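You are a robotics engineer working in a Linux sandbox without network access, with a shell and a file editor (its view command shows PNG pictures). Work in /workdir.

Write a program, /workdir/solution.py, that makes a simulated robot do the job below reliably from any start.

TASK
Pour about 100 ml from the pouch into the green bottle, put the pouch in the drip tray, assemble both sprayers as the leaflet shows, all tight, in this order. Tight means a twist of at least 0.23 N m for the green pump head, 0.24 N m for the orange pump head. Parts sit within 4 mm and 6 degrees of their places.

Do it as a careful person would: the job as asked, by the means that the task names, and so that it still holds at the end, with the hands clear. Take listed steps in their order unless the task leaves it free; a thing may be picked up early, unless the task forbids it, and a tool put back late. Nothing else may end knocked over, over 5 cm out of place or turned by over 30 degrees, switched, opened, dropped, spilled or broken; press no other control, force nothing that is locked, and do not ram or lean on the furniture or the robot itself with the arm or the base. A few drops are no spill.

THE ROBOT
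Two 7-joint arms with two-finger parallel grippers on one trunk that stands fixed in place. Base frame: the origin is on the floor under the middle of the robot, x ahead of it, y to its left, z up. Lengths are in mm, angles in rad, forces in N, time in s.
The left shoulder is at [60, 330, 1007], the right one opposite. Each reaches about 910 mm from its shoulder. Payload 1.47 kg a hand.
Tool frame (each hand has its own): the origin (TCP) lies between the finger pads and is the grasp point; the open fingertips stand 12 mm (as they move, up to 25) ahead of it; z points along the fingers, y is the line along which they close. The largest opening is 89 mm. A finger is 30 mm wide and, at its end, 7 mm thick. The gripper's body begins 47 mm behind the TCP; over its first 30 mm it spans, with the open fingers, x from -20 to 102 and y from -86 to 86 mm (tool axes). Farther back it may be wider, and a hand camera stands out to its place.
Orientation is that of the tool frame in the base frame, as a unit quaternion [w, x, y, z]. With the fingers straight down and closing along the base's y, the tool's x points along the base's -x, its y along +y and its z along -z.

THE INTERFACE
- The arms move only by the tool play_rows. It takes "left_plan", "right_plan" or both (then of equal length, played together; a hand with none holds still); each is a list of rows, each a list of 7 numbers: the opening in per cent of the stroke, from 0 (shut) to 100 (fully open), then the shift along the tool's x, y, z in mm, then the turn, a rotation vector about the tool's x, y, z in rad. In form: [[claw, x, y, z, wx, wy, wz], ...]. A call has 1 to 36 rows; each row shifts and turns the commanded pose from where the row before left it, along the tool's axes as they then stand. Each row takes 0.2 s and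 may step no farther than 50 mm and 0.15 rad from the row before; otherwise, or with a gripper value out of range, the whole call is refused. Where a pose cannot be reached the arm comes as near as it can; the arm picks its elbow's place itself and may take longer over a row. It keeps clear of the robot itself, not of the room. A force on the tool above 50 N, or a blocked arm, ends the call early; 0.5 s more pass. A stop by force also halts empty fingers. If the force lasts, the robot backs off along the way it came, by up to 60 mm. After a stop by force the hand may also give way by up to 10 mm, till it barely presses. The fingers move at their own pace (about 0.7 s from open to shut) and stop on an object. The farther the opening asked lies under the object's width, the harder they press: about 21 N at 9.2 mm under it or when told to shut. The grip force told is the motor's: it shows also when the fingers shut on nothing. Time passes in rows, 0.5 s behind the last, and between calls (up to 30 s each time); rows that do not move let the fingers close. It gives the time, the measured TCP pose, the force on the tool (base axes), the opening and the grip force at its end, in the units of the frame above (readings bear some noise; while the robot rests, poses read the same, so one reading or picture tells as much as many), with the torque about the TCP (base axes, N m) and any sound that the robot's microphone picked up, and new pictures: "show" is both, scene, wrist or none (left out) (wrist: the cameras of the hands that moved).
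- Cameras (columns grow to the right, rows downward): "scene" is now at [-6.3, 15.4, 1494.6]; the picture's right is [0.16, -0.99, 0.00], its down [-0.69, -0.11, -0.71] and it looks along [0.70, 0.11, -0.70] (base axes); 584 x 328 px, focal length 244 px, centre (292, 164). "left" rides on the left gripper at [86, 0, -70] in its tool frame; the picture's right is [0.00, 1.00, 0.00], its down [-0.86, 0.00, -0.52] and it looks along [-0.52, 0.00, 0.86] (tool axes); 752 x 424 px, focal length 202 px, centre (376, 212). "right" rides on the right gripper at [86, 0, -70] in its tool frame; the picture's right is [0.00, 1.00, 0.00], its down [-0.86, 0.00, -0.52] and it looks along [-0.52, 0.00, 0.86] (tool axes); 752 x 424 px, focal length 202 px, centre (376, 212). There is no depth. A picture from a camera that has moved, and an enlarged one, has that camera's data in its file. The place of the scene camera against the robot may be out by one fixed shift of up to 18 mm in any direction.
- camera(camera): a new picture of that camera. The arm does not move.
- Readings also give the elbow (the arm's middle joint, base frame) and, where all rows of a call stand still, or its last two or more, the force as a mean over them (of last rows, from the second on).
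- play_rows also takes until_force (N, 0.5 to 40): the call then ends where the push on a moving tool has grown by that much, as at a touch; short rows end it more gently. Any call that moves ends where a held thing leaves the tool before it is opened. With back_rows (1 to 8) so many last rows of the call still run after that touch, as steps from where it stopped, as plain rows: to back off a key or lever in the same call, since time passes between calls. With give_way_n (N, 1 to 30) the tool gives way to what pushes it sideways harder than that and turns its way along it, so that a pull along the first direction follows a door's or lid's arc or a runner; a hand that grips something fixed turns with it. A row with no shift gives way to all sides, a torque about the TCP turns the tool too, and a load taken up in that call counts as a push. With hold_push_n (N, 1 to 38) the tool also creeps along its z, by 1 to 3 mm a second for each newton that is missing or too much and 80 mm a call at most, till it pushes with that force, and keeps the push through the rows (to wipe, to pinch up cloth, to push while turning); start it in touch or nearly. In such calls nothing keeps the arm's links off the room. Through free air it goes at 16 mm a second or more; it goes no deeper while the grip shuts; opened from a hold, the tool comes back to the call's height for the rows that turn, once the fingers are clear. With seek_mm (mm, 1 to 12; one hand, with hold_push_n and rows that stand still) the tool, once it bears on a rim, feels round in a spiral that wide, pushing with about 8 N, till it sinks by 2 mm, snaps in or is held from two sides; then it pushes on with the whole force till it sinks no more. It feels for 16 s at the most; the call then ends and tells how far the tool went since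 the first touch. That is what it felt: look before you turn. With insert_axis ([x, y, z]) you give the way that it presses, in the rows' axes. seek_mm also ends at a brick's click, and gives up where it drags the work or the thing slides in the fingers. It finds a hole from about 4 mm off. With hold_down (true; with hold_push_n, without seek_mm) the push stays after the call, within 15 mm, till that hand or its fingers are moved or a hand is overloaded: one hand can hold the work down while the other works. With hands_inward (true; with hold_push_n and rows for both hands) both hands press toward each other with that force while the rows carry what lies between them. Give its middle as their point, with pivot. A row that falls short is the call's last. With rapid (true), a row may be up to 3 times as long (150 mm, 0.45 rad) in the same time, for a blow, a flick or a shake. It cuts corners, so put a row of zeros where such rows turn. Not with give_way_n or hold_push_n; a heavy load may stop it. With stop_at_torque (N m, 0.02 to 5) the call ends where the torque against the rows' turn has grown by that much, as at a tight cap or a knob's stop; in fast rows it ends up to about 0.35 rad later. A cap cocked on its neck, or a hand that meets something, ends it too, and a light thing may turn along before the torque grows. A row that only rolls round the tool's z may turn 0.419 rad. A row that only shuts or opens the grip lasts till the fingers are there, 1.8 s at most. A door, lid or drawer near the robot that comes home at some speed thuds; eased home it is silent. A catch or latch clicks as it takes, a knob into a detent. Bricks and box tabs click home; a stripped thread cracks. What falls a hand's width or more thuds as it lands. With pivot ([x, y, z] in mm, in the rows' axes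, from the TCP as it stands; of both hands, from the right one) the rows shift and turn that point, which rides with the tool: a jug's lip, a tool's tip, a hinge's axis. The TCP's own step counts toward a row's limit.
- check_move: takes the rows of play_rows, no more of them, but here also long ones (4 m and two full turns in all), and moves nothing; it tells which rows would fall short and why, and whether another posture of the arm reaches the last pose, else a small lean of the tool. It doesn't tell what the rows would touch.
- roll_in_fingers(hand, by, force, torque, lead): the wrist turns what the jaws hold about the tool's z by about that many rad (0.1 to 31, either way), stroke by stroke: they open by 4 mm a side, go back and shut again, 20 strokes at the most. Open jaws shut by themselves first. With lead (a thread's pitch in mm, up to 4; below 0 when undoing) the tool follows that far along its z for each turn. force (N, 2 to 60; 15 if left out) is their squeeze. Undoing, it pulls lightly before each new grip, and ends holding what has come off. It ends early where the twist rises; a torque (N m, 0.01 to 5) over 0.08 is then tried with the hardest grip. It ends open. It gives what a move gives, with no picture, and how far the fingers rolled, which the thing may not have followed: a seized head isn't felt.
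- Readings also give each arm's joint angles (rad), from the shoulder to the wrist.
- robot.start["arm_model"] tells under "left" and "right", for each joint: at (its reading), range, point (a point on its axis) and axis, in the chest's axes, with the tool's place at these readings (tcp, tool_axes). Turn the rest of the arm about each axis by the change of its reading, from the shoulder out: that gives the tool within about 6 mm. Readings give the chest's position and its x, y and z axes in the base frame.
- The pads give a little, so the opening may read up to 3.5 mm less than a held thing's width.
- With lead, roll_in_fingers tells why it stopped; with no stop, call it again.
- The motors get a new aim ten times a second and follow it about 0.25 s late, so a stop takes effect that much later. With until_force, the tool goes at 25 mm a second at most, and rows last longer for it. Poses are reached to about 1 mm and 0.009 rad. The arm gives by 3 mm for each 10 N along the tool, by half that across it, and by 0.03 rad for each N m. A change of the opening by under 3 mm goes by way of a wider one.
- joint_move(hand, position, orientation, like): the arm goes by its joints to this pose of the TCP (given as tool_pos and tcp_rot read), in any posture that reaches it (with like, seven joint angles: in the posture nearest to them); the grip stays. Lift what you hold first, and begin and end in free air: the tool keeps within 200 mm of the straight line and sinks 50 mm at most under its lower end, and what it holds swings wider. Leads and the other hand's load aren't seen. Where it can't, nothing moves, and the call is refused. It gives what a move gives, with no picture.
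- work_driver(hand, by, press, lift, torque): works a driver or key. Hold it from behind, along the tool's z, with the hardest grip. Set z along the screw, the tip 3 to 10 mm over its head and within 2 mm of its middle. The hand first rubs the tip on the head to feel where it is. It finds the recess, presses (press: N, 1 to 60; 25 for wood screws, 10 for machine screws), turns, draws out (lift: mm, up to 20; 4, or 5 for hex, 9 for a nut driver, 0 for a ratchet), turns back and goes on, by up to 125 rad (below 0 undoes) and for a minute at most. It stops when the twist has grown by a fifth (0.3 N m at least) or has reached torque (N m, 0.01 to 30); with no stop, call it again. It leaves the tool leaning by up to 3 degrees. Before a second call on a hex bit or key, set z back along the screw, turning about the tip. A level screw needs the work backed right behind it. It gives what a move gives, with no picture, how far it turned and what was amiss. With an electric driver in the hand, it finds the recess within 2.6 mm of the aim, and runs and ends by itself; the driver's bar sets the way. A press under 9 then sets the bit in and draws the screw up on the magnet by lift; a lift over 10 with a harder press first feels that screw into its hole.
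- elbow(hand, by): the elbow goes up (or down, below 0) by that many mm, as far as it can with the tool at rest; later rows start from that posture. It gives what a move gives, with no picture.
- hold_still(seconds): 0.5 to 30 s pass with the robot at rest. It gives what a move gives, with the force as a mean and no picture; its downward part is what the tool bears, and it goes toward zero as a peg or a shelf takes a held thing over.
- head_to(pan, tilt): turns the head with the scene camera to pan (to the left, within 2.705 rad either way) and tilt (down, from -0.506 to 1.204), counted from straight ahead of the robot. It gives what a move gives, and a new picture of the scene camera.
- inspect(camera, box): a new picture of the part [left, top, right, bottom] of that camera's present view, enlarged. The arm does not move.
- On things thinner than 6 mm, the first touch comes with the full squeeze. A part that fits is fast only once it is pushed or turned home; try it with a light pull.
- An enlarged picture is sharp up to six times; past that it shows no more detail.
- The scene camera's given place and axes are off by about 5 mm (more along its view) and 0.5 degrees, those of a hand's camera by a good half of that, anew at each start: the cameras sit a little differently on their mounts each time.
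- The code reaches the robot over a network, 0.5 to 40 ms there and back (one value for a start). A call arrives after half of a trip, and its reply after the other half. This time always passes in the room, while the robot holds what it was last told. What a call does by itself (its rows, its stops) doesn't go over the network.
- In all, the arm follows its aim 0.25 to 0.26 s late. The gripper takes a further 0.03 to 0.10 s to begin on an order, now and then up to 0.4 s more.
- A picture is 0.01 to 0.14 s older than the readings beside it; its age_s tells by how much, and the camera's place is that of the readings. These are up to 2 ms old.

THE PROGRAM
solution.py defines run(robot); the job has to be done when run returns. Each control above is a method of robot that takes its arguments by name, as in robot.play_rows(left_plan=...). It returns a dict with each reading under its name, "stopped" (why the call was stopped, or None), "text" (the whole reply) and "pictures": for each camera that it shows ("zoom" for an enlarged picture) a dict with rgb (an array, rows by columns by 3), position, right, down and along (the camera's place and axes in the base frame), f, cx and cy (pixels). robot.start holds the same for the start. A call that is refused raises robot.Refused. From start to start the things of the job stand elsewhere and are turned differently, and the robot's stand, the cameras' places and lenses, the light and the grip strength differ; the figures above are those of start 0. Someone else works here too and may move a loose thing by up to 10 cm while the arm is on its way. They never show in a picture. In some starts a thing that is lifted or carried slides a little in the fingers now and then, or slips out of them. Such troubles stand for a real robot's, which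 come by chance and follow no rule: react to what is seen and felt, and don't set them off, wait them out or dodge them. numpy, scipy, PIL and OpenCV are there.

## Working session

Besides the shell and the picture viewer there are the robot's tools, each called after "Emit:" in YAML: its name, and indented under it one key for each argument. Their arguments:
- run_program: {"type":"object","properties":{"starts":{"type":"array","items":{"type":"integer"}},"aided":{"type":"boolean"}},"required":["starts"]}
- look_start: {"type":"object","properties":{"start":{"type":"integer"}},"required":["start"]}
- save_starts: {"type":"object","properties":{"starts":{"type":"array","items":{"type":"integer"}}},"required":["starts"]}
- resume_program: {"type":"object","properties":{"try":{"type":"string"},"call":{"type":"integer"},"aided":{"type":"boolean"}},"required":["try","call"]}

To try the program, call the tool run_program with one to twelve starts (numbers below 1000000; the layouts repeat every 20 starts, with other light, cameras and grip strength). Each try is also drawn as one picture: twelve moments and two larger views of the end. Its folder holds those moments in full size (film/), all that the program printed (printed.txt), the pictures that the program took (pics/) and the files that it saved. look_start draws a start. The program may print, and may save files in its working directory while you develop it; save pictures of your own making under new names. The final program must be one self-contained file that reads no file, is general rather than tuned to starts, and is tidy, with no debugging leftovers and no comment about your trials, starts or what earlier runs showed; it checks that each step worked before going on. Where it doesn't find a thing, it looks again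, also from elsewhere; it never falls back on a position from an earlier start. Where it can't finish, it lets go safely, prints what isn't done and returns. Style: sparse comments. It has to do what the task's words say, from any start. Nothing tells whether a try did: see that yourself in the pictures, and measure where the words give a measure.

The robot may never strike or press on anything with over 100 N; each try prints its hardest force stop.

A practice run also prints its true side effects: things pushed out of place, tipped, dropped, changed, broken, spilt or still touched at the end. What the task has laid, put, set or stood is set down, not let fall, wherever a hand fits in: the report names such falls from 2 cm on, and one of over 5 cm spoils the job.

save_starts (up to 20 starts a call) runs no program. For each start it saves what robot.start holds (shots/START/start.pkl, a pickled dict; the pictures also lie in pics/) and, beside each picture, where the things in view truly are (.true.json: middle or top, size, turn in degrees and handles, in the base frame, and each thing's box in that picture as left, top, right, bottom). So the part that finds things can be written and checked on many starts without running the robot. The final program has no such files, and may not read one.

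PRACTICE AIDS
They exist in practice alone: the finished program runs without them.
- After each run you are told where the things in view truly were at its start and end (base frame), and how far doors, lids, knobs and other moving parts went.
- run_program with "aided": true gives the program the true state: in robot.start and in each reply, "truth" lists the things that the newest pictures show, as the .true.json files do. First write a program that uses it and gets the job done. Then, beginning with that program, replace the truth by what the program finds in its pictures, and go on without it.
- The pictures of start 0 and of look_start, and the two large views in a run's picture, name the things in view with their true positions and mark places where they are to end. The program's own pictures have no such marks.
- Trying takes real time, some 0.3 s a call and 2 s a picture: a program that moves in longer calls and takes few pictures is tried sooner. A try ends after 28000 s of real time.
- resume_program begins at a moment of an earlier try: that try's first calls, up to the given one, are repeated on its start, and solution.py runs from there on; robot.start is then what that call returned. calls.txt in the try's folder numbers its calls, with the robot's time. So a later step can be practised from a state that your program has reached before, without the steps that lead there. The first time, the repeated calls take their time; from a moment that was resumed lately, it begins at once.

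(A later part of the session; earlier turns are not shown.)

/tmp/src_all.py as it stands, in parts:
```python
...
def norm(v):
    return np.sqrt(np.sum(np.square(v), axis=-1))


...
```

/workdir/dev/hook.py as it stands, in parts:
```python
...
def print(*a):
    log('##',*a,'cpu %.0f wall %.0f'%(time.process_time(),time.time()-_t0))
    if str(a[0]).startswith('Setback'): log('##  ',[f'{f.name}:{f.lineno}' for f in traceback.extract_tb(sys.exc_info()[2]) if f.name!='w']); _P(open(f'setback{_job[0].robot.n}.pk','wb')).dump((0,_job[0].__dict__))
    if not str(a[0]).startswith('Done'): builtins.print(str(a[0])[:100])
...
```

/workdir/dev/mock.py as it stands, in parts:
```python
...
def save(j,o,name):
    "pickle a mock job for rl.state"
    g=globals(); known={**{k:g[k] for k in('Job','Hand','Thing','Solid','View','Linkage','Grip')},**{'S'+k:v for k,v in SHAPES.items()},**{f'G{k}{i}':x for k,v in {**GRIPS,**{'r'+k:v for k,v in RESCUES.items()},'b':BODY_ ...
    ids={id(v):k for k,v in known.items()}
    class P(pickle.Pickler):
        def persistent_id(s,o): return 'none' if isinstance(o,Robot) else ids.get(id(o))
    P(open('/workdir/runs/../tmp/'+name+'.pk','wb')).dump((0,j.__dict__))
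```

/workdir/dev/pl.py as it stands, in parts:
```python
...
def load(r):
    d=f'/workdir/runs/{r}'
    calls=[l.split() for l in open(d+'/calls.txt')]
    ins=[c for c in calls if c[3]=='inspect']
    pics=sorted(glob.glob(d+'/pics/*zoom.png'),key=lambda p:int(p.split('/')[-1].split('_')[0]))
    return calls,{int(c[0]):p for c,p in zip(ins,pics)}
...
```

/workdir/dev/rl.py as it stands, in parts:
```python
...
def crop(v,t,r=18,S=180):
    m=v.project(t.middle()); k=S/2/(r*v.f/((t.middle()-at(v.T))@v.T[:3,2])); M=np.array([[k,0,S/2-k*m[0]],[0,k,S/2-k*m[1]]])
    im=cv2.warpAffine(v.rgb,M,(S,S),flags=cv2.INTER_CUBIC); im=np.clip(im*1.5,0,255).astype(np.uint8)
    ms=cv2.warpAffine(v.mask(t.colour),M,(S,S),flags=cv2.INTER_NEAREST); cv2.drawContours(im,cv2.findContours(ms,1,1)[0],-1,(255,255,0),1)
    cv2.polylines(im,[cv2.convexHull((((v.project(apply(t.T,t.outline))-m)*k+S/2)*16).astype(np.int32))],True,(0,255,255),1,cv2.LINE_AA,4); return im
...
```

View /workdir/runs/062_start120/film.png

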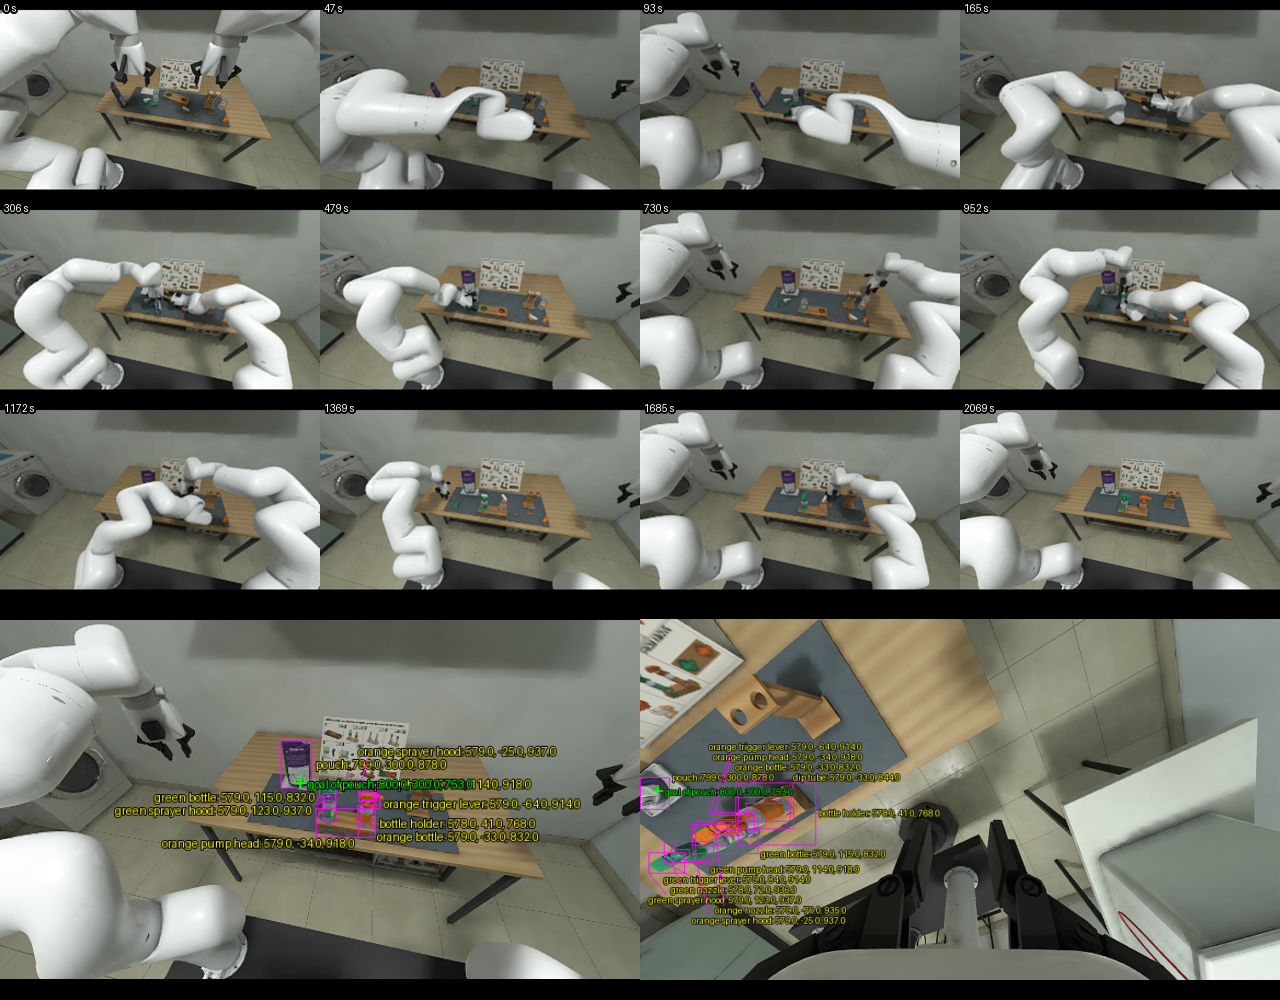

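```bash
cd /workdir; wc -l dev/src/*.py; cat dev/src/80_job.py
```

```text
   192 dev/src/10_geom.py
   183 dev/src/20_models.py
   106 dev/src/30_views.py
   171 dev/src/35_fit.py
   170 dev/src/40_kin.py
   335 dev/src/50_hand.py
   263 dev/src/60_cell.py
   389 dev/src/70_grips.py
   479 dev/src/80_job.py
  2288 total


# ---------------------------------------------------------------- the job

LIP, PURPLE_CORNER = np.array([[61, 0, 231.0], [53, 0, 233.0]])
DOSE, ML_PER_MM, ML_PER_NEWTON = 100, 1.95, 102
DRY_TILT = 64  # degrees; nothing runs out of the pouch yet
RUN_DOWN, LEAD, TIGHT = 5.6, 0.58, 0.42  # mm, mm per rad, N m

# A part goes along `way` to `T`, both in its parent's frame. It starts `standoff` mm before, meets the
# `rim` so many mm before if it is off, and `stops` this near if not. `mesh` spaces the tries along its x and y.
Seat = collections.namedtuple("Seat", "T way standoff rim stops mesh")
SEATS = {
    "bottle": Seat(pose([75, 0, 8]), -Z, 50, 30, 6, (1.3, 0.9, 0)),
    "tube": Seat(pose([0, 0, 9]), -Z, 162, 147, 12, (5, 3, 0)),
    "head": Seat(pose([0, 0, 140.3]), -Z, 42, 13, 4, (0.9, 0.9, 0)),
    "trigger": Seat(pose([24, 0, 23.3], axes(X, -Z)), -X, 65, 18, 4, (1.0, 0.45, 0)),
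    "nozzle": Seat(pose([34.3, 0, 44.4], axes(X, -Z)), -X, 55, 8, 12, (1.0, 0.45, 0)),
    "hood": Seat(pose([-7.5, 0, 33.5]), -Z, 50, 21, 5, (0.4, 0.7, 0)),
}
SPIRAL = np.sqrt(np.arange(24))[:, None] * heading(2.4 * np.arange(24))


def tipping(bottle, way, degrees):
    """Poses of the pouch as it tips toward a bearing, till its lip is just over the bottle's mouth."""
    tilt = rad(np.array(degrees, float))
    above = np.maximum(10 + 24 / np.tan(np.clip(tilt, 0.25, 1.57)), 230 * np.cos(tilt) - 82)
    before = 4.5 + 34 * np.cos(np.minimum(1.3 * tilt, 1.57)) ** 2
    lip = at(bottle) + np.outer(150 + above, Z) - np.outer(before, heading(way))
    return pose(lip, rot(way * Z) @ rot(np.outer(tilt, Y))) @ pose(-LIP)


def filling(view, bottle):
    """How many ml the bottle holds, from how high its far wall shows blue. The label hides more than 100."""
    ahead = unit((at(bottle.T) - at(view.T)) * (X + Y))
    depths = np.arange(1, 52, 0.5)
    points = (at(bottle.T) + 20 * ahead + np.outer(np.arange(-14, 14, 0.5), np.cross(Z, ahead))
              + np.outer(depths + 2, Z)[:, None])
    wet = ndimage.median_filter((view.sample(view.mask("blue"), points) > 0).mean(1), 7) > 0.55
    return ML_PER_MM * depths[wet].max(initial=0)


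def swung(view, hand):
    """The pouch's pose, by where the view shows its corner, and by how many degrees it has swung in the fingers."""
    T, patch = hand.load.T, np.mgrid[-17:18:2, :1, -17:18:2].reshape(3, -1).T
    inside = (patch[:, 0] < 0) & (patch[:, 2] < 0)
    degrees, slide = np.mgrid[-12:12.1:0.25, -8:9].reshape(2, -1)
    poses = about(apply(hand.T, 20 * Z), np.outer(rad(degrees), T[:3, 1])) @ T @ pose(np.outer(slide, Z))
    seen = view.sample(view.mask("purple") > view.mask("blue"), apply(poses, PURPLE_CORNER + patch)) > 0
    score = seen[:, inside].mean(1) - 1.5 * seen[:, ~inside].mean(1) - np.abs(slide) / 100
    best = score.argmax()
    return (poses[best], degrees[best]) if score[best] > 0.8 else (T, 0)


def swivels(T, angle):
    return [about(at(T), share * angle * Z) for share in (0.25, 0.5, 0.75, 1)]


class Job(Handler):
    full_weight, tilt = None, DRY_TILT

    def watching(self, hand, T, alone):
        """Ways to bring the camera down to where it sees the level in a bottle at this pose edge on."""
        eyes = viewpoints(at(T) + 45 * Z, (200, 260, 340, 440), range(-180, 180, 10), (0, 4), np.pi)
        places, bottle = at(eyes @ LENS), self.parts["bottle", "green"]
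        screens = self.screens(bottle, self.pouch) if alone else self.screens(bottle) + hand.other.solids()
        hidden = blocked(places[:, None], at(T) + rings((15, 30), (15, 50))[::4], screens).any(1)
        bias = np.where(hidden, np.inf, norm(places - at(T)) / 200 + (places[:, 2] - T[2, 3] - 55) / 10)
        if not alone:
            bias += 5 * (unit(places - at(T)) @ unit(self.pouch.T[:3, 2] * (X + Y))) ** 2
        return eyes[:, None], Space(hand, skip=[bottle, self.pouch] * alone, alone=alone), hand_balls(STROKE), bias

    def pouring(self, T):
        ways = rad(np.arange(-180, 180, 15))
        tips = np.array([tipping(T, way, range(0, 100, 16)) for way in ways])
        use = Use(self, self.pouch, tips, self.whim(len(ways)), [self.parts["bottle", "green"]], lets_go=False)
        for hand in self.hands:
            eyes, *rest = self.watching(hand.other, T, True)
            apart = np.abs(wrap(bearing(at(T) - at(eyes @ LENS)) - ways))
            costs = hand.other.rate(eyes, *rest, enough=np.inf, least=12)[0]
            use.bias[hand] += np.where(apart > 1.1, costs[:, None] / 4 + 2 * (apart > 2.35), np.inf).min(0)
        return use

    def can_pour(self, T):
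        use = self.pouring(T)
        return any(use.costs(*choice).min() < 7 + self.setbacks for choice in options(self.hands, GRIPS["pouch"][:3]))

    def stowing(self):
        askew = np.tile([0, 10, -10, 20, -20, 28, -28], 2)
        poses = self.tray.T @ upright(4 * Z, rad(askew + np.repeat([0, 180], 7)))
        return Use(self, self.pouch, lowering(poses), np.abs(askew) / 12, [self.tray], any_grip=True)

    def weigh(self, hand, seconds):
        self.wait(seconds)
        return -hand.force[2] * ML_PER_NEWTON

    def watch(self, hand, bottle):
        return self.photo(hand, apply(bottle.T, rings((26, 0), (26, 185))))

    def trickle(self, hand, bottle, way):
        """Tip the pouch bit by bit until it runs, and back when the bottle has its dose."""
        def tip_to(*degrees):
            hand.go(*tipping(bottle.T, way, degrees) @ inv(hand.hold))

        levels, losses = [filling(self.watch(hand.other, bottle), bottle)] * 3, []
        try:
            tip_to(*np.arange(DRY_TILT, self.tilt, 1), self.tilt)
            while self.tilt < 98 and len(levels) < 200:
                view = self.watch(hand.other, bottle)
                levels.append(filling(view, bottle))
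                losses.append(self.full_weight + hand.force[2] * ML_PER_NEWTON)
                flow = np.clip((levels[-1] - levels[-3]) / 2, 0, 10)
                if levels[-1] + 0.6 * flow > DOSE - 6 or sum(losses[-8:]) / 8 > DOSE + 10:
                    break
                T, degrees = swung(view, hand)
                astray = norm(apply(T, LIP) - apply(self.pouch.T, LIP)) > 1.8
                if astray:
                    hand.hold, self.tilt = inv(hand.T) @ T, self.tilt + degrees
                if flow < 1.5:
                    self.tilt += 0.6 if self.tilt > DRY_TILT + 8 or levels[-1] else 2
                if astray or flow < 1.5:
                    tip_to(self.tilt)
        finally:
            tip_to(*np.arange(self.tilt - 3, DRY_TILT, -3), DRY_TILT)
            self.tilt -= 3

    def pour(self):
        bottle = self.parts["bottle", "green"]
        if not self.carrier(self.pouch):
            self.gather([block([-65, -40, 0], [65, 40, 255]).moved(self.tray.T)])
        if lean(bottle.T) > 0.1 or not self.can_pour(bottle.T):
            spots_ = (spot for spot in self.free_spots(bottle, [640, 60]) if self.can_pour(pose(spot)))
            self.bring(bottle, self.standing(bottle, itertools.islice(spots_, 4)))
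        bottle.T = bottle.resting(np.eye(4), bottle.middle(), self.ground(bottle.middle()))
        use = self.pouring(bottle.T)
        hand = self.take(self.pouch, use, self.stowing())
        way = bearing(self.offer(hand, use, bottle)[0, :3, 0])
        hand.other.park()
        if not bottle.wet:
            self.full_weight = self.weigh(hand, 25)
        hand.go(*tipping(bottle.T, way, range(0, DRY_TILT, 4)) @ inv(hand.hold))
        self.examine(hand)
        hand.settle(tipping(bottle.T, way, [DRY_TILT])[0] @ inv(hand.hold))
        hand.other.begin(*self.watching(hand.other, bottle.T, False), enough=20, least=10)
        view = self.photo(hand.other, apply(bottle.T, bottle.outline))
        if align(bottle, bottle.T[None], [view], (4, 3), self.screens(bottle), 5 * NUDGE)[1][0] < 0.25:
            raise Trouble(f"the {bottle} is not under the spout")
        self.refine(bottle, [view], 3 * SLIDING, 4)
        for _ in range(4):
            seen = filling(self.watch(hand.other, bottle), bottle)
            weighed = self.full_weight - self.weigh(hand, 25) if bottle.wet else 0
            if seen > DOSE - 12 or weighed > DOSE - 6:
                break
            bottle.wet = True
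            self.trickle(hand, bottle, way)
            self.wait(2)
        else:
            raise Trouble("too little has run into the bottle")
        print(f"Poured {seen:.0f} ml by the level and {weighed:.0f} ml by the weight.")
        hand.other.park()
        hand.go(*tipping(bottle.T, way, range(DRY_TILT, -1, -4)) @ inv(hand.hold))
        hand.exit = None

    def stow(self):
        self.bring(self.pouch, self.stowing())
        self.study(self.pouch)
        foot = apply(inv(self.tray.T) @ self.pouch.T, self.pouch.outline[self.pouch.outline[:, 2] < 1])
        if lean(self.pouch.T) > 0.1 or (np.abs(foot[:, :2]) > [92, 50]).any():
            raise Trouble("the pouch does not stand in the tray")
        self.pouch.seat_on(self.tray)

    def crowding(self, poses):
        """The loose things, and for each whether it is in the way of the holder at each pose."""
        things = [thing for thing in self.loose() if thing.kind not in ("holder", "tube")]
        crowds = []
        for thing in things:
            local = np.abs(apply(inv(poses) @ thing.T, thing.shape.balls[:, :3]))[..., :2]
            beside = norm(np.maximum(local - [120, 42], 0)) - thing.shape.balls[:, 3]
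            to_axis = norm(np.abs(apply(inv(poses), thing.middle()))[:, :2] - [75, 0])
            crowds.append((beside.min(1) < 22) | (to_axis < 100))
        return things, np.array(crowds)

    def site_holder(self):
        """Have the holder where both hands can work on both bottles, with room round it."""
        holder = self.holder
        sites = np.array([holder.T] + [upright([x, y, MAT], rad(yaw + askew)) for x, y, yaw, askew in
                                       itertools.product(range(575, 650, 15), range(-80, 61, 20), (-90, 90), (-15, 0, 15))])
        left, right = (norm((apply(sites, [[-75, 0, 0], [75, 0, 0]]) - hand.link.shoulder)[..., :2])
                       for hand in self.hands)
        corners = apply(inv(self.mat.T) @ sites, mirrored((-120, 42, 0), (120, 42, 0)))
        fixed = clearance(apply(sites, holder.shape.balls[:, :3]), 60, solids_of([self.stand, self.tray]))
        workable = ((np.minimum(left, right) < 640) & (np.maximum(left, right) < 730)).all(1)
        workable &= (corners[..., 0].min(1) > -168) & (fixed > 0)
        things, crowds = self.crowding(sites)
        cost = (2 * crowds.sum(0) + np.maximum(left, right).max(1) / 30 + norm(twist(holder.T, sites))
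                + 2 * (np.arange(len(sites)) > 0) + self.whim(len(sites)) + np.where(workable, 0, np.inf))
        best = cost.argmin()
        reserved = [solid.moved(sites[best]) for solid in (
            block([-135, -55, 0], [135, 55, 72]), block([-110, -35, 0], [110, 35, 205]))]
        for thing in sorted(itertools.compress(things, crowds[:, best]), key=lambda thing: -thing.middle()[2]):
            self.put_aside(thing, reserved)
        if best > 0:
            self.bring(holder, Use(self, holder, lowering(sites[[best]])))
        self.study(holder)
        if norm(at(holder.T) - at(sites[best])) > 20 or lean(holder.T) > 0.05:
            raise Trouble("the holder does not stand where it should")
        holder.T = upright([*at(holder.T)[:2], MAT], bearing(holder.T[:3, 0]))
        self.refine(holder, holder.views, RESTING)
        self.gather(reserved)

    def seat(self, part, parent):
        seat = SEATS[part.kind]
        if part.kind == "bottle" and part.colour == "green":
            return seat._replace(T=shifted(seat.T, -150 * X))
        return seat

    def ways_in(self, part, parent, poses):
        seat = self.seat(part, parent)
        ways = legs(shifted(seat.T, -seat.standoff * seat.way), seat.T)
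        return (poses[:, None, None] @ ways @ part.shape.spins[:, None]).reshape(-1, 2, 4, 4)

    def insert(self, hand, parent, planned):
        """Push the load to its seat. Where it bears on the rim, feel for the opening close by."""
        hand.other.park()
        part, seat = hand.load, self.seat(hand.load, parent)
        goal = parent.T @ seat.T
        if part.shape.is_round or parent.shape.is_round:
            goal = pose(at(goal), axes(goal[:3, 2], planned[:3, 0]))
        way = parent.T[:3, :3] @ seat.way
        target, steady, self.sounds = goal @ inv(hand.hold), hand.other.T, ""
        for offset in seat.mesh * SPIRAL @ goal[:3, :3].T:
            aim = shifted(target, offset)
            if part.kind == "tube":  # it can only hang askew
                aim = about(at(target), np.cross(way, offset) / 150) @ target
            try:
                hand.settle(shifted(aim, -(seat.rim + 6) * way))
                hand.exit = shifted(hand.aim, (seat.rim + 6 - seat.standoff) * way)
                if not hand.feel((seat.rim + 12) * way, 3, step=2 + seat.rim / 50) and way[2] < -0.5:
                    raise Trouble(f"the {part} meets nothing at its seat")
            except Slipped:  # it may have fallen into its seat
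                hand.jaws(hand.grip.opening)
                part.T = goal
                hand.clasp(part, hand.grip)
                hand.load = part
                return goal, way
            if "snap" in self.sounds or (at(target) - at(hand.T)) @ way < seat.stops:
                return goal, way
            hand.go(shifted(hand.aim, -4 * way))
            if norm(at(hand.other.T) - at(steady)) > 0.8:  # a stop leaves it where it was pushed to
                hand.other.aim = hand.other.T
                hand.other.go(steady)
        raise Trouble(f"the {part} does not go in")

    def drop_in(self, part, parent):
        use = Use(self, part, self.ways_in(part, parent, parent.T[None]), near=[parent, self.holder])
        hand = self.take(part, use)
        goal, _ = self.insert(hand, parent, self.offer(hand, use, parent)[-1])
        hand.load, part.T = None, goal
        part.seat_on(parent)
        if part.kind == "bottle":
            part.widen(rings((35, 30.3)))
        hand.let_go()

    def fit_bottle(self, colour):
        if self.setbacks and not self.holder.riders and not any(hand.load for hand in self.hands):
            self.site_holder()
        if not self.parts["bottle", colour].parent:
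            self.drop_in(self.parts["bottle", colour], self.holder)

    def fit_tube(self, colour):
        if not self.parts["tube", colour].parent:
            self.drop_in(self.parts["tube", colour], self.parts["bottle", colour])

    def twist_felt(self, hand):
        readings = []
        for _ in range(4):
            self.wait()
            readings.append((hand.torque[2] - hand.other.torque[2]) / 2)
        return np.mean(readings)

    def screw(self, hand, head, bottle):
        """Run the head down in half turns while the bottle can still slip, then tighten it by feel."""
        start, depth = hand.T, bottle.T[2, 3] + SEATS["head"].T[2, 3] - head.T[2, 3]

        def wound(stroke, angle, push):
            sunk = min(LEAD * (stroke * np.pi + angle), RUN_DOWN - np.clip(depth, 0, RUN_DOWN))
            return about(at(head.T), -angle * Z) @ shifted(start, -(sunk + push) * Z)

        hand.other.jaws(49)
        felt = [0] * 6
        for stroke in range(6):
            if stroke == 3:
                hand.other.jaws(0)
            for angle in np.linspace(0, np.pi, 40)[1:] if stroke >= 3 else ():
                hand.go(wound(stroke, angle, 4), angle=0.03)
                felt.append(self.twist_felt(hand))
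                if np.mean(felt[-3:]) > TIGHT or np.mean(felt[-2:]) > TIGHT + 0.1 or np.mean(felt[-6:]) > TIGHT - 0.07:
                    hand.go(wound(stroke, angle - 0.03, 0))
                    return
            if stroke < 3:
                hand.go(*(wound(stroke, angle, 5) for angle in np.linspace(0, np.pi, 5)), angle=0.14)
            hand.go(wound(stroke, np.pi, 0))
            hand.jaws(hand.grip.opening)
            hand.go(*(wound(stroke, angle, -28) for angle in np.linspace(np.pi, 0, 3)), wound(stroke + 1, 0, 0),
                    step=15, angle=0.145)
            hand.jaws(0)
            hand.hold = hand.hold @ turn(np.pi * Z)
        raise Trouble(f"the {head} does not get tight")

    def fit_head(self, colour):
        head, bottle, tube = (self.parts[kind, colour] for kind in ("head", "bottle", "tube"))
        near = [bottle, tube, self.holder]
        if head.parent:
            self.restudy(self.hands[int(head.T[1, 3] < 0)], head)
            hand = self.hold_on(options(self.hands, GRIPS["head"][:2]), head, swivels(head.T, -3.2), near, True)
            self.hold_on(options([hand.other], BODY_GRIPS), bottle, near=near)
        else:
            ways = self.ways_in(head, bottle, bottle.T @ attitudes((0 * X, 24)))
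            ways = np.concatenate([ways] + [move @ ways[:, 1:] for move in swivels(bottle.T, -3.2)], 1)
            use = Use(self, head, ways, self.whim(len(ways)), near)
            for hand in self.hands:
                use.bias[hand] += min(self.reach(hand.other, grip, bottle, bottle.T[None], (), near)[0]
                                      for grip in BODY_GRIPS)
            hand = self.take(head, use)
            planned = self.offer(hand, use, bottle)[0]
            self.hold_on(options([hand.other], BODY_GRIPS), bottle, near=near)
            self.insert(hand, bottle, planned)
            hand.load = None
            head.seat_on(bottle)
        self.screw(hand, head, bottle)
        yaw = bearing((hand.T @ hand.hold)[:3, 0])
        head.T = upright([*at(hand.T @ hand.hold)[:2], MAT + 8 + SEATS["head"].T[2, 3] - RUN_DOWN], yaw)
        hand.let_go()
        hand.other.let_go()
        hand.other.park()

    def swivel(self, head, yaw):
        """Turn a sprayer in the holder so that it points this way."""
        for _ in range(5):
            hand = self.hands[int(head.T[1, 3] < 0)]
            hand.other.park()
            self.restudy(hand, head)
            angle = wrap(yaw - bearing(head.T[:3, 0]))
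            if abs(angle) < 0.05:
                return
            grips = HOODED_GRIPS if self.parts["hood", head.colour].parent else GRIPS["head"][:2]
            moves = swivels(head.T, angle if abs(angle) < 2.2 else angle / 2)
            hand = self.hold_on(options(self.hands, grips), head, moves, head.parent.family(), True)
            hand.go(*(move @ hand.aim for move in moves), angle=0.1)
            head.parent.move(moves[-1] @ head.parent.T)
            hand.let_go()
        raise Trouble(f"the {head} does not turn")

    def press_home(self, hand, goal, way):
        """Push till the part snaps in. If that isn't heard, try it with a pull."""
        home = shifted(hand.aim, way * ((at(goal @ inv(hand.hold)) - at(hand.aim)) @ way))
        for _ in range(10):
            if "snap" in self.sounds or -hand.force @ way > 18:
                break
            hand.play(shifted(hand.aim, 2 * way))
        self.wait()
        if "snap" not in self.sounds:
            pull, least = (8, 8) if hand.other.grip else (5, 0.4)
            hand.play(shifted(home, -pull * way), step=4)
            self.wait(6)
            if "snap" not in self.sounds and hand.force @ way < least:
                raise Trouble(f"the {hand.load} has not snapped in")
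        hand.play(home)

    def snapping(self, part, head, poses):
        """The use of fitting a part to the head at any of its poses."""
        use = Use(self, part, self.ways_in(part, head, poses), near=head.parent.family(), skip=head.family())
        for hand in self.hands if part.kind != "hood" else ():
            use.helper = np.repeat(poses, len(part.shape.spins), 0) @ HEAD_GRIPS[0].T
            steadying = [self.reach(hand.other, grip, head, poses, (), head.parent.family()) for grip in HEAD_GRIPS]
            bias = np.min(steadying, 0) + 2 * (np.arange(len(poses)) > 0) + self.whim(len(poses))
            use.bias[hand] += np.repeat(bias, len(part.shape.spins))
        return use

    def present(self, head, part):
        """Turn the head toward the hand that will bring the part."""
        def fetching(hand, grip):
            from_above = (part.T @ part.shape.spins @ grip.T)[:, 2, 2].min() < -0.6
            regripping = 17 - 5 * from_above - 5 * any(hand is able for able, _ in holds)
            return min(holds.get((hand, grip), np.inf), regripping)

        holds = self.access(part)
        yaws = bearing(head.T[:3, 0]) + rad(np.arange(0, 360, 15))
        use = self.snapping(part, head, upright(at(head.T), yaws))
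        costs = [use.costs(*choice) + fetching(*choice) for choice in options(self.hands, GRIPS[part.kind])]
        self.swivel(head, yaws[np.min(costs, 0).argmin() // len(part.shape.spins)])

    def snap_on(self, kind, colour):
        part, head = self.parts[kind, colour], self.parts["head", colour]
        if part.parent:
            return
        if not self.carrier(part):
            self.present(head, part)
        use = self.snapping(part, head, head.T[None])
        hand = self.take(part, use)
        planned = self.offer(hand, use, head)[-1]
        if kind != "hood":
            self.hold_on(options([hand.other], HEAD_GRIPS), head, near=head.parent.family())
        goal, way = self.insert(hand, head, planned)
        self.press_home(hand, goal, way)
        hand.load, part.T = None, goal
        head.merge(part)
        hand.let_go()
        if hand.other.grip:
            hand.other.let_go()

    def return_stand(self):
        if self.stand_home is not None:
            self.bring(self.stand, Use(self, self.stand, lowering(self.stand_home[None])))

    def line_up(self):
        for colour in COLOURS:
            self.swivel(self.parts["head", colour], bearing(self.holder.T[:3, 0]))
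        self.park()

    def free_hands(self, keep):
        """Back out of close quarters, and set down what is held unless it is of a kind to keep."""
        for hand in sorted(self.hands, key=lambda hand: not hand.load):
            with contextlib.suppress(Trouble):
                hand.withdraw()
        for hand in self.hands:
            thing = hand.load
            if thing and thing.kind not in keep:
                with contextlib.suppress(Trouble):
                    hand.other.park()
                    if thing.kind == "tube":
                        self.set_down(hand, Use(self, thing, lowering(hand.origin[None], 156), near=[self.stand]))
                    elif thing is self.stand:
                        self.set_down(hand, Use(self, thing, lowering(hand.origin[None])))
                    else:
                        self.set_down(hand, self.standing(thing, self.free_spots(thing, at(hand.origin)[:2])))

    def attempt(self, step, *arguments):
        """Do a step. After a setback, clear the hands, look round again and start the step over."""
        searches = 0
        for self.setbacks in range(6):
            try:
                if self.setbacks:
                    self.free_hands(keep=SHAPES if self.setbacks % 2 else ["tube"])
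                if (self.setbacks or self.unseen) and not any(hand.load for hand in self.hands):
                    self.survey()
                step(*arguments)
                return True
            except (Trouble, self.robot.Refused) as trouble:
                print(f"Setback: {trouble}.")
                searches += isinstance(trouble, Missing)
                if searches == 2:
                    break
        return False

    def steps(self):
        yield "pour into the green bottle", self.pour
        yield "put the pouch in the drip tray", self.stow
        yield "set out the holder", self.site_holder
        for kind, step in (("bottle", self.fit_bottle), ("tube", self.fit_tube), ("head", self.fit_head)):
            for colour in COLOURS:
                yield f"fit the {colour} sprayer's {kind}", step, colour
        for colour in COLOURS:
            for kind in ("trigger", "nozzle", "hood"):
                yield f"fit the {colour} {kind}", self.snap_on, kind, colour
        yield "leave the tube stand in its place", self.return_stand
        yield "line up the sprayers", self.line_up


def run(robot):
    job = Job(robot)
    steps = list(job.steps())
    while steps and job.attempt(*steps[0][1:]):
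        print(f"Done: {steps.pop(0)[0]}.")
    if steps:
        with contextlib.suppress(Trouble, robot.Refused):
            job.free_hands(keep=())
            job.park()
        print(f"Not done: {', '.join(name for name, *_ in steps)}.")
```

```bash
cd /workdir; sed -n '700,704p' runs/062_start120/calls.txt | cut -c1-300; grep -c . runs/062_start120/calls.txt; ls runs/062_start120/pics | wc -l; cat dev/pl.py
```

```text
700 1053.4 s hold_still
701 1053.5 s inspect
702 1057.2 s joint_move
703 1060.7 s joint_move
704 1061.7 s hold_still
1369
518
import glob,json,numpy as np
from PIL import Image,ImageDraw
def load(r):
    d=f'/workdir/runs/{r}'
    calls=[l.split() for l in open(d+'/calls.txt')]
    ins=[c for c in calls if c[3]=='inspect']
    pics=sorted(glob.glob(d+'/pics/*zoom.png'),key=lambda p:int(p.split('/')[-1].split('_')[0]))
    return calls,{int(c[0]):p for c,p in zip(ins,pics)}
def seq(r,a,b):
    calls,P=load(r); t=0; out=[]
    for c in calls:
        n=int(c[0])
        if a<=n<=b:
            k={'joint_move':'J','play_rows':'R','hold_still':'h','inspect':'P'}.get(c[3],c[3])
            if k=='P': out.append(f"P#{n}(+{int(P[n].split('/')[-1].split('_')[0])-n},t{float(c[1]):.0f}){np.round(json.load(open(P[n][:-3]+'json'))['position']).astype(int).tolist()}\n")
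            else: out.append(f"{k}{float(c[1])-t:.1f}"+' '.join(c[4:]))
        t=float(c[1])
    print(' '.join(out))
def sheet(items,cols=4,w=376):
    h=w*424//752; S=Image.new('RGB',(cols*w,h*-(-len(items)//cols)))
    for i,(r,n) in enumerate(items):
        im=Image.open(load(r)[1][n]).convert('RGB').resize((w,h)); ImageDraw.Draw(im).text((3,3),f'{r[-3:]} #{n}',fill='red'); S.paste(im,(i%cols*w,i//cols*h))
    S.save('/tmp/s.png')
def rng(r,a,b): return [(r,n) for n in load(r)[1] if a<=n<=b]
```

```bash
cd /workdir/dev; cat py; cat src/60_cell.py
```

```text
# ---------------------------------------------------------------- looking

COLOURS = ("green", "orange")
STATIONS = np.array([  # x, y, bearing and dip of the left camera's looks; the right one mirrors them
    (680, 520, 45, 55), (680, 500, 0, 85), (620, 500, -40, 45), (680, 400, -60, 55), (680, 380, -20, 85),
    (680, 240, 0, 85), (680, 200, 0, 55), (680, 100, 0, 85), (680, -60, -80, 60), (620, -200, -20, 55)])
FOUND = 0.4
PICTURED = 880  # beyond this x, what looks like a part may be its picture on the leaflet
NUDGE = np.diag([1, 1, 1, 6000, 6000, 6000])
SLIDING = np.diag([1, 1, 1e5, 1e9, 1e9, 1e9])


def viewpoints(point, distances, bearings, dips, roll=0.0):
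    """Tool poses from which the hand's camera sees the point clear of the fingers."""
    distance, way, dip = np.array(list(itertools.product(distances, rad(bearings), rad(dips)))).T
    sight = heading(way) * np.cos(dip)[:, None] - np.outer(np.sin(dip), Z)
    eye = pose(point - distance[:, None] * sight, axes(sight, heading(way - np.pi / 2)))
    return eye @ turn(roll * Z) @ turn(-0.38 * X) @ inv(LENS)


def layer(top):
    return block([460, -900, TABLE], [1000, 900, top])


class Cell:
    """The robot, and what it knows of the things on the table."""

    def __init__(self, robot):
        self.robot = robot
        self.hands = left, right = [Hand(self, name, robot.start) for name in ("left", "right")]
        left.other, right.other = right, left
        self.things = [Thing(kind) for kind in ("mat", "stand", "tray", "pouch", "holder")]
        self.mat, self.stand, self.tray, self.pouch, self.holder = self.things
        self.parts = {(kind, colour): Thing(kind, colour) for kind in (
            "tube", "bottle", "head", "hood", "trigger", "nozzle") for colour in COLOURS}
        self.things += self.parts.values()
        self.tubes = [self.parts["tube", colour] for colour in COLOURS]
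        self.unseen, self.sounds, self.missed, self.setbacks = [layer(1010)], "", [], 0

    def call(self, control, **arguments):
        reply = getattr(self.robot, control)(**arguments)
        self.sounds += " ".join(line for line in reply["text"].splitlines() if "heard" in line)
        for hand in self.hands:
            hand.read(reply)
        for hand in self.hands:
            if hand.load:
                hand.check_load()
        return reply

    def wait(self, seconds=0.5):
        self.call("hold_still", seconds=seconds)

    def park(self):
        for hand in sorted(self.hands, key=lambda hand: -hand.T[2, 3]):
            hand.park()

    def whim(self, count):
        """Some chance in the choices after a setback, so as not to try the same again."""
        return CHANCE.uniform(0, 2, count) * self.setbacks

    def carrier(self, thing):
        return next((hand for hand in self.hands if hand.load is thing), None)

    def loose(self):
        return [t for t in self.things if t.patches and not (t.parent or t.riders or self.carrier(t))]

    def screens(self, *but):
        but = [self.mat, self.tray, *(piece for thing in but for piece in thing.pieces)]
        return solids_of(thing for thing in self.things if thing not in but)

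    def ground(self, point):
        if self.holder.riders and (np.abs(apply(inv(self.holder.T), point) - 100 * Z) < [120, 42, 62]).all():
            return MAT + 38
        return MAT if (np.abs(apply(inv(self.mat.T), point)[:2]) < [170, 440]).all() else TABLE

    def photo(self, hand, points=None, box=(0, 0, 1, 1)):
        """A picture zoomed in on the points, or else on a box given in shares of the whole view."""
        self.wait()
        if not hand.grip and norm(hand.force) > 6:
            raise Trouble(f"the {hand.name} hand touches something")
        if points is not None:
            shares = hand.frame(hand.T, np.vstack([points + 25 * v for v in (X, Y, Z, -X, -Y, -Z)]))
            half = np.clip(np.ptp(shares, axis=0).max(), 1 / 6, 1) / 2
            middle = np.clip((shares.min(0) + shares.max(0)) / 2, half, 1 - half)
            box = np.append(middle - half, middle + half)
        box = (box * np.tile(hand.pixels, 2)).tolist()
        picture = self.robot.inspect(camera=hand.name, box=box)["pictures"]["zoom"]
        fingers = [solid.moved(hand.T) for solid in hand_solids(hand.width)[:4]]
        return View(picture, hand, fingers + hand.other.solids())

    def tour(self, scatter):
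        views = []
        for hand in self.hands:
            if hand.load:
                continue
            for x, y, way, dip in STATIONS + scatter * CHANCE.normal(size=STATIONS.shape) * [50, 70, 20, 8]:
                eyes = viewpoints(np.array([x, y * hand.side, MAT]), (520, 480, 570),
                                  [way * hand.side], (dip, dip - 10, dip + 10))
                with contextlib.suppress(NoWay):
                    hand.begin(eyes[:, None], Space(hand), hand.balls(), 2.0 * np.arange(len(eyes)))
                    views.append(self.photo(hand, box=(0.222, 0, 0.778, 0.556)))
            hand.park()
        return views

    def first_sight(self, views):
        calibrate(views, self.hands)
        bare = FLOOR_PLAN[28:115:5, 150:350:5].reshape(-1, 3) + MAT * Z
        for hand in self.hands:
            hand.grey = np.nanmedian(np.vstack([v.sample(v.rgb, bare) for v in views if v.hand is hand]), 0)
        T, quality = find_mat(views)
        if quality < 0.5:
            raise Trouble("the mat is not to be seen")
        self.mat.T = T

    def locate(self, thing, views, lost, least):
        screens = self.screens(*lost)
        places = [spot for spot in spots(thing, views, 38) if self.ground(spot) > MAT][:3] + [*spots(thing, views)]
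        places.sort(key=lambda spot: spot[0] > PICTURED)
        free = (spot for spot in places if all(s.distance(spot) > 6 for s in screens))
        best = least
        for count, spot in enumerate(itertools.islice(free, 20)):
            T, quality, _ = recognise(thing, spot, views, screens, self.ground(spot), close=False)
            quality -= 0.15 * (spot[0] > PICTURED)
            if quality > best:
                thing.T, best = T, quality
            if count >= 3 and best > 0.52:
                break
        if best > least:
            lost.remove(thing)

    def survey(self):
        """Look over the whole table, from ever new places, until all loose things are found."""
        self.park()
        self.unseen, views, tubes = [layer(1010)], [], self.tubes
        for attempt in range(4):
            views += self.tour(scatter=attempt > 0 or self.mat.T is not None)
            if self.mat.T is None:
                self.first_sight(views)
            lost = self.loose()
            for thing in self.loose():
                for shape in [thing.kind] + ["fallen tube"] * (thing in tubes and self.stand.T is not None):
                    if thing in lost:
                        thing.look_like(SHAPES[shape])
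                        self.locate(thing, views, lost, FOUND + 0.04 - 0.05 * attempt)
                if thing in tubes and all(tube.shape.perch and tube not in lost and not tube.parent for tube in tubes):
                    a, b = sorted((at(tube.T) * (X + Y) for tube in tubes), key=lambda place: place[1])
                    self.stand.T = upright((a + b) / 2 + MAT * Z, bearing(b - a))
            if not self.tray.riders:
                self.tray.T, quality = find_tray(views, self.screens(*lost))
                lost += [self.tray] * (quality < 0.3)
            if not lost:
                self.unseen = []
                return
        raise Missing("could not find the " + ", the ".join(map(str, lost)))

    def clutter(self, eyes, thing, arm):
        """How badly, from each eye, the thing is hidden or runs together with others of its colour."""
        points = CHANCE.choice(apply(thing.T, thing.outline), 24)
        alike = solids_of(other for other in self.things if other not in (*thing.pieces, thing.parent, self.holder)
                          and thing.patches[0][0] in [hue for hue, _ in other.patches])
        merged = blocked(eyes, 3 * points - 2 * eyes, alike).any(1)
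        hue, pale = thing.patches[-1]
        if hue == "white" and not self.carrier(thing):
            sight = apply(thing.T, pale[::3]) - eyes
            behind = eyes + sight * (TABLE - eyes[..., 2:]) / np.minimum(sight[..., 2:], -1)
            bright = solids_of(other for other in self.things if other.kind in ("tray", "pouch", "bottle", "head")
                               and other not in (thing, thing.parent))
            merged |= ((np.abs(behind[..., 0] - 710) > 235) | blocked(eyes, behind, bright)).any(1)
        return 12 * blocked(eyes, points, self.screens(thing) + arm).mean(1) + 5 * merged

    def closeups(self, hand, *things):
        """Pictures of the things, each from a side that hasn't been seen yet."""
        points = np.vstack([apply(thing.T, thing.outline) for thing in things])
        centre = (points.min(0) + points.max(0)) / 2
        eyes = viewpoints(centre + np.ptp(points[:, 2]) / 6 * Z, (230, 310, 420, 560),
                          np.arange(-150, 151, 25), (12, 25, 38, 52, 70))
        places = at(eyes @ LENS)
        sides = unit(places - centre)
        bias = norm(places - centre) / 60 + 4 * np.abs(sides[:, 2] - 0.55) + self.whim(len(eyes))
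        bias += 10 * (np.abs(hand.frame(eyes, points) - 0.5).max((1, 2)) > 0.47)
        bias += sum(self.clutter(places[:, None], thing, hand.other.solids()) for thing in things)
        if things[0] is hand.other.load and things[0].kind in ("pouch", "trigger"):  # a swing shows from the side
            bias -= 8 * np.abs(sides @ hand.other.T[:3, 1])
        for _ in range(6):
            space = Space(hand)
            space.wide.append(layer(MAT + 45))
            best = hand.begin(eyes[:, None], space, hand.balls(), bias, enough=12, least=15)
            alike = sides @ sides[best]
            bias = bias + 16 * np.maximum(np.abs(alike + 0.1) - 0.6, 0) + 8 * (alike > 0.96)
            yield self.photo(hand, points)

    def study(self, thing):
        """Find out exactly how a loose thing stands or lies."""
        spot = apply(thing.T, thing.patches[0][1].mean(0))
        hand = self.hands[int(spot[1] < 0)]
        hand.other.park()
        thing.views = []
        for view in self.closeups(hand, thing):
            thing.views.append(view)
            if len(thing.views) >= 3 + self.setbacks // 2:
                T, quality, lead = recognise(thing, spot, thing.views, self.screens(thing), self.ground(spot), close=True)
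                if quality < 0.15 or quality > FOUND and lead > 0.04:
                    break
        if quality < 0.3:
            raise Trouble(f"the {thing} is not where it was")
        thing.T = T

    def refine(self, thing, views, stiffness, slack=8, moves=np.eye(4)[None], least=0.25):
        """Correct the thing's pose if the views show it about there, and tell whether they do.

        It may also have made one of the moves, of which the first is the likeliest.
        """
        poses, quality = align(thing, moves @ thing.T, views, np.geomspace(slack, 3, 8), self.screens(thing), stiffness)
        quality[1:] -= 0.12
        if quality.max() > least:
            thing.move(poses[quality.argmax()])
        return quality.max() > least

    def restudy(self, hand, thing):
        """Measure again where a seated thing is."""
        thing.views, before = [], thing.T
        turns = about(at(before), np.outer(rad(np.arange(0, 360, 20)), Z))
        for least, view in zip(np.linspace(0.6, 0.3, 6), self.closeups(hand, thing)):
            thing.views.append(view)
            if len(thing.views) >= 2 and self.refine(thing, thing.views, RESTING, 12, turns, least):
                if thing.kind == "head" and norm(twist(before, thing.T)) < 0.08:
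                    thing.move(pose(at(thing.T), before[:3, :3]))  # the fingers have set its bearing more exactly
                    self.refine(thing, thing.views, SLIDING, 4)
                return
        raise Trouble(f"the {thing} is not where it was")

    def confirm(self, hand, thing):
        """Have a last look, just before a grasp, whether things are still in their places."""
        view = self.photo(hand)
        for other in self.loose():
            if other.kind != "tube" and self.missed.count(other) < 2 and is_gone(other, view, self.screens(other)):
                self.missed.append(other)
                raise Trouble(f"the {other} has been moved")
        if thing.kind in ("tube", "stand"):  # their colours don't show in the hand's shadow
            return
        closer = self.photo(hand, apply(thing.T, thing.outline))
        for view in itertools.islice(itertools.chain([closer], self.closeups(hand.other, thing)), 5):
            if align(thing, thing.T[None], [view], (4, 3), self.screens(thing), 5 * NUDGE)[1][0] > 0.3:
                self.refine(thing, thing.views + [view], RESTING if lean(thing.T) < 0.02 else NUDGE, 4)
                return
        raise Trouble(f"the {thing} has been moved")

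    def examine(self, hand, *others):
        """See with both cameras how the load sits in the fingers. Gives views that also show the others."""
        thing, pinch, R = hand.load, apply(hand.T, 15 * Z), np.kron(np.eye(2), hand.T[:3, :3])
        R[3:, :3] = np.cross(pinch - thing.middle(), R[:3, :3].T).T
        pinched = R @ (NUDGE * [1.5, 30, 1.5, 100, 1.5, 100]) @ R.T
        stiffness, least = (NUDGE / 20, 0.55) if thing is self.pouch else (pinched, 0.2)
        swings = about(pinch, np.outer(rad([0, 15, -15, 30, -30, 45, -45]), hand.T[:3, 1]))
        views = [self.photo(hand, apply(thing.T, thing.outline))]
        for view in self.closeups(hand.other, thing, *others):
            views.append(view)
            if len(views) >= 3 and self.refine(thing, views, stiffness, 24, swings, least):
                hand.hold = inv(hand.T) @ thing.T
                return views[1:]
        raise Trouble(f"the {thing} is not to be seen in the fingers")cat: py: No such file or directory
```

```bash
cd /workdir/dev; python3 - <<'E'
from pl import *
items=[]
for s in (120,122,124,125,126,131,132,133,135,136,138,139):
    r=f'062_start{s}'
    calls,P=load(r)
    ns=sorted(P); pos=[np.array(json.load(open(P[n][:-3]+'json'))['position']) for n in ns]
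    # longest run of pictures from one place = watching the level
    best=(0,0);i=0
    while i<len(ns):
        j=i
        while j+1<len(ns) and np.linalg.norm(pos[j+1]-pos[i])<2: j+=1
        if j-i>best[0] and pos[i][2]<900: best=(j-i,j)
        i=j+1
    items.append((r,ns[best[1]])); print(s,best[0],ns[best[1]],pos[best[1]].round(),Image.open(P[ns[best[1]]]).size)
S=Image.new('RGB',(6*250,2*424))
for k,(r,n) in enumerate(items):
    im=Image.open(load(r)[1][n]).convert('RGB'); w,h=im.size
    im=im.resize((int(w*424/h),424)); w=im.size[0]
    im=im.crop((w//2-125,0,w//2+125,424)); ImageDraw.Draw(im).text((3,3),r[-3:],fill='red'); S.paste(im,(k%6*250,k//6*424))
S.save('/tmp/levels.png')
E
```

```text
120 39 227 [621.  20. 794.] (752, 424)
122 32 285 [534. -39. 794.] (752, 424)
124 32 284 [423. 131. 794.] (752, 424)
125 33 259 [403. -63. 794.] (752, 424)
126 29 302 [360. 116. 794.] (752, 424)
131 42 336 [382.  83. 795.] (752, 424)
132 31 505 [372.   2. 794.] (752, 424)
133 34 301 [378. -13. 794.] (752, 424)
135 34 342 [498. 148. 793.] (752, 424)
136 41 280 [387. 240. 794.] (752, 424)
138 32 257 [481. 190. 794.] (752, 424)
139 34 268 [407.  69. 794.] (752, 424)
```

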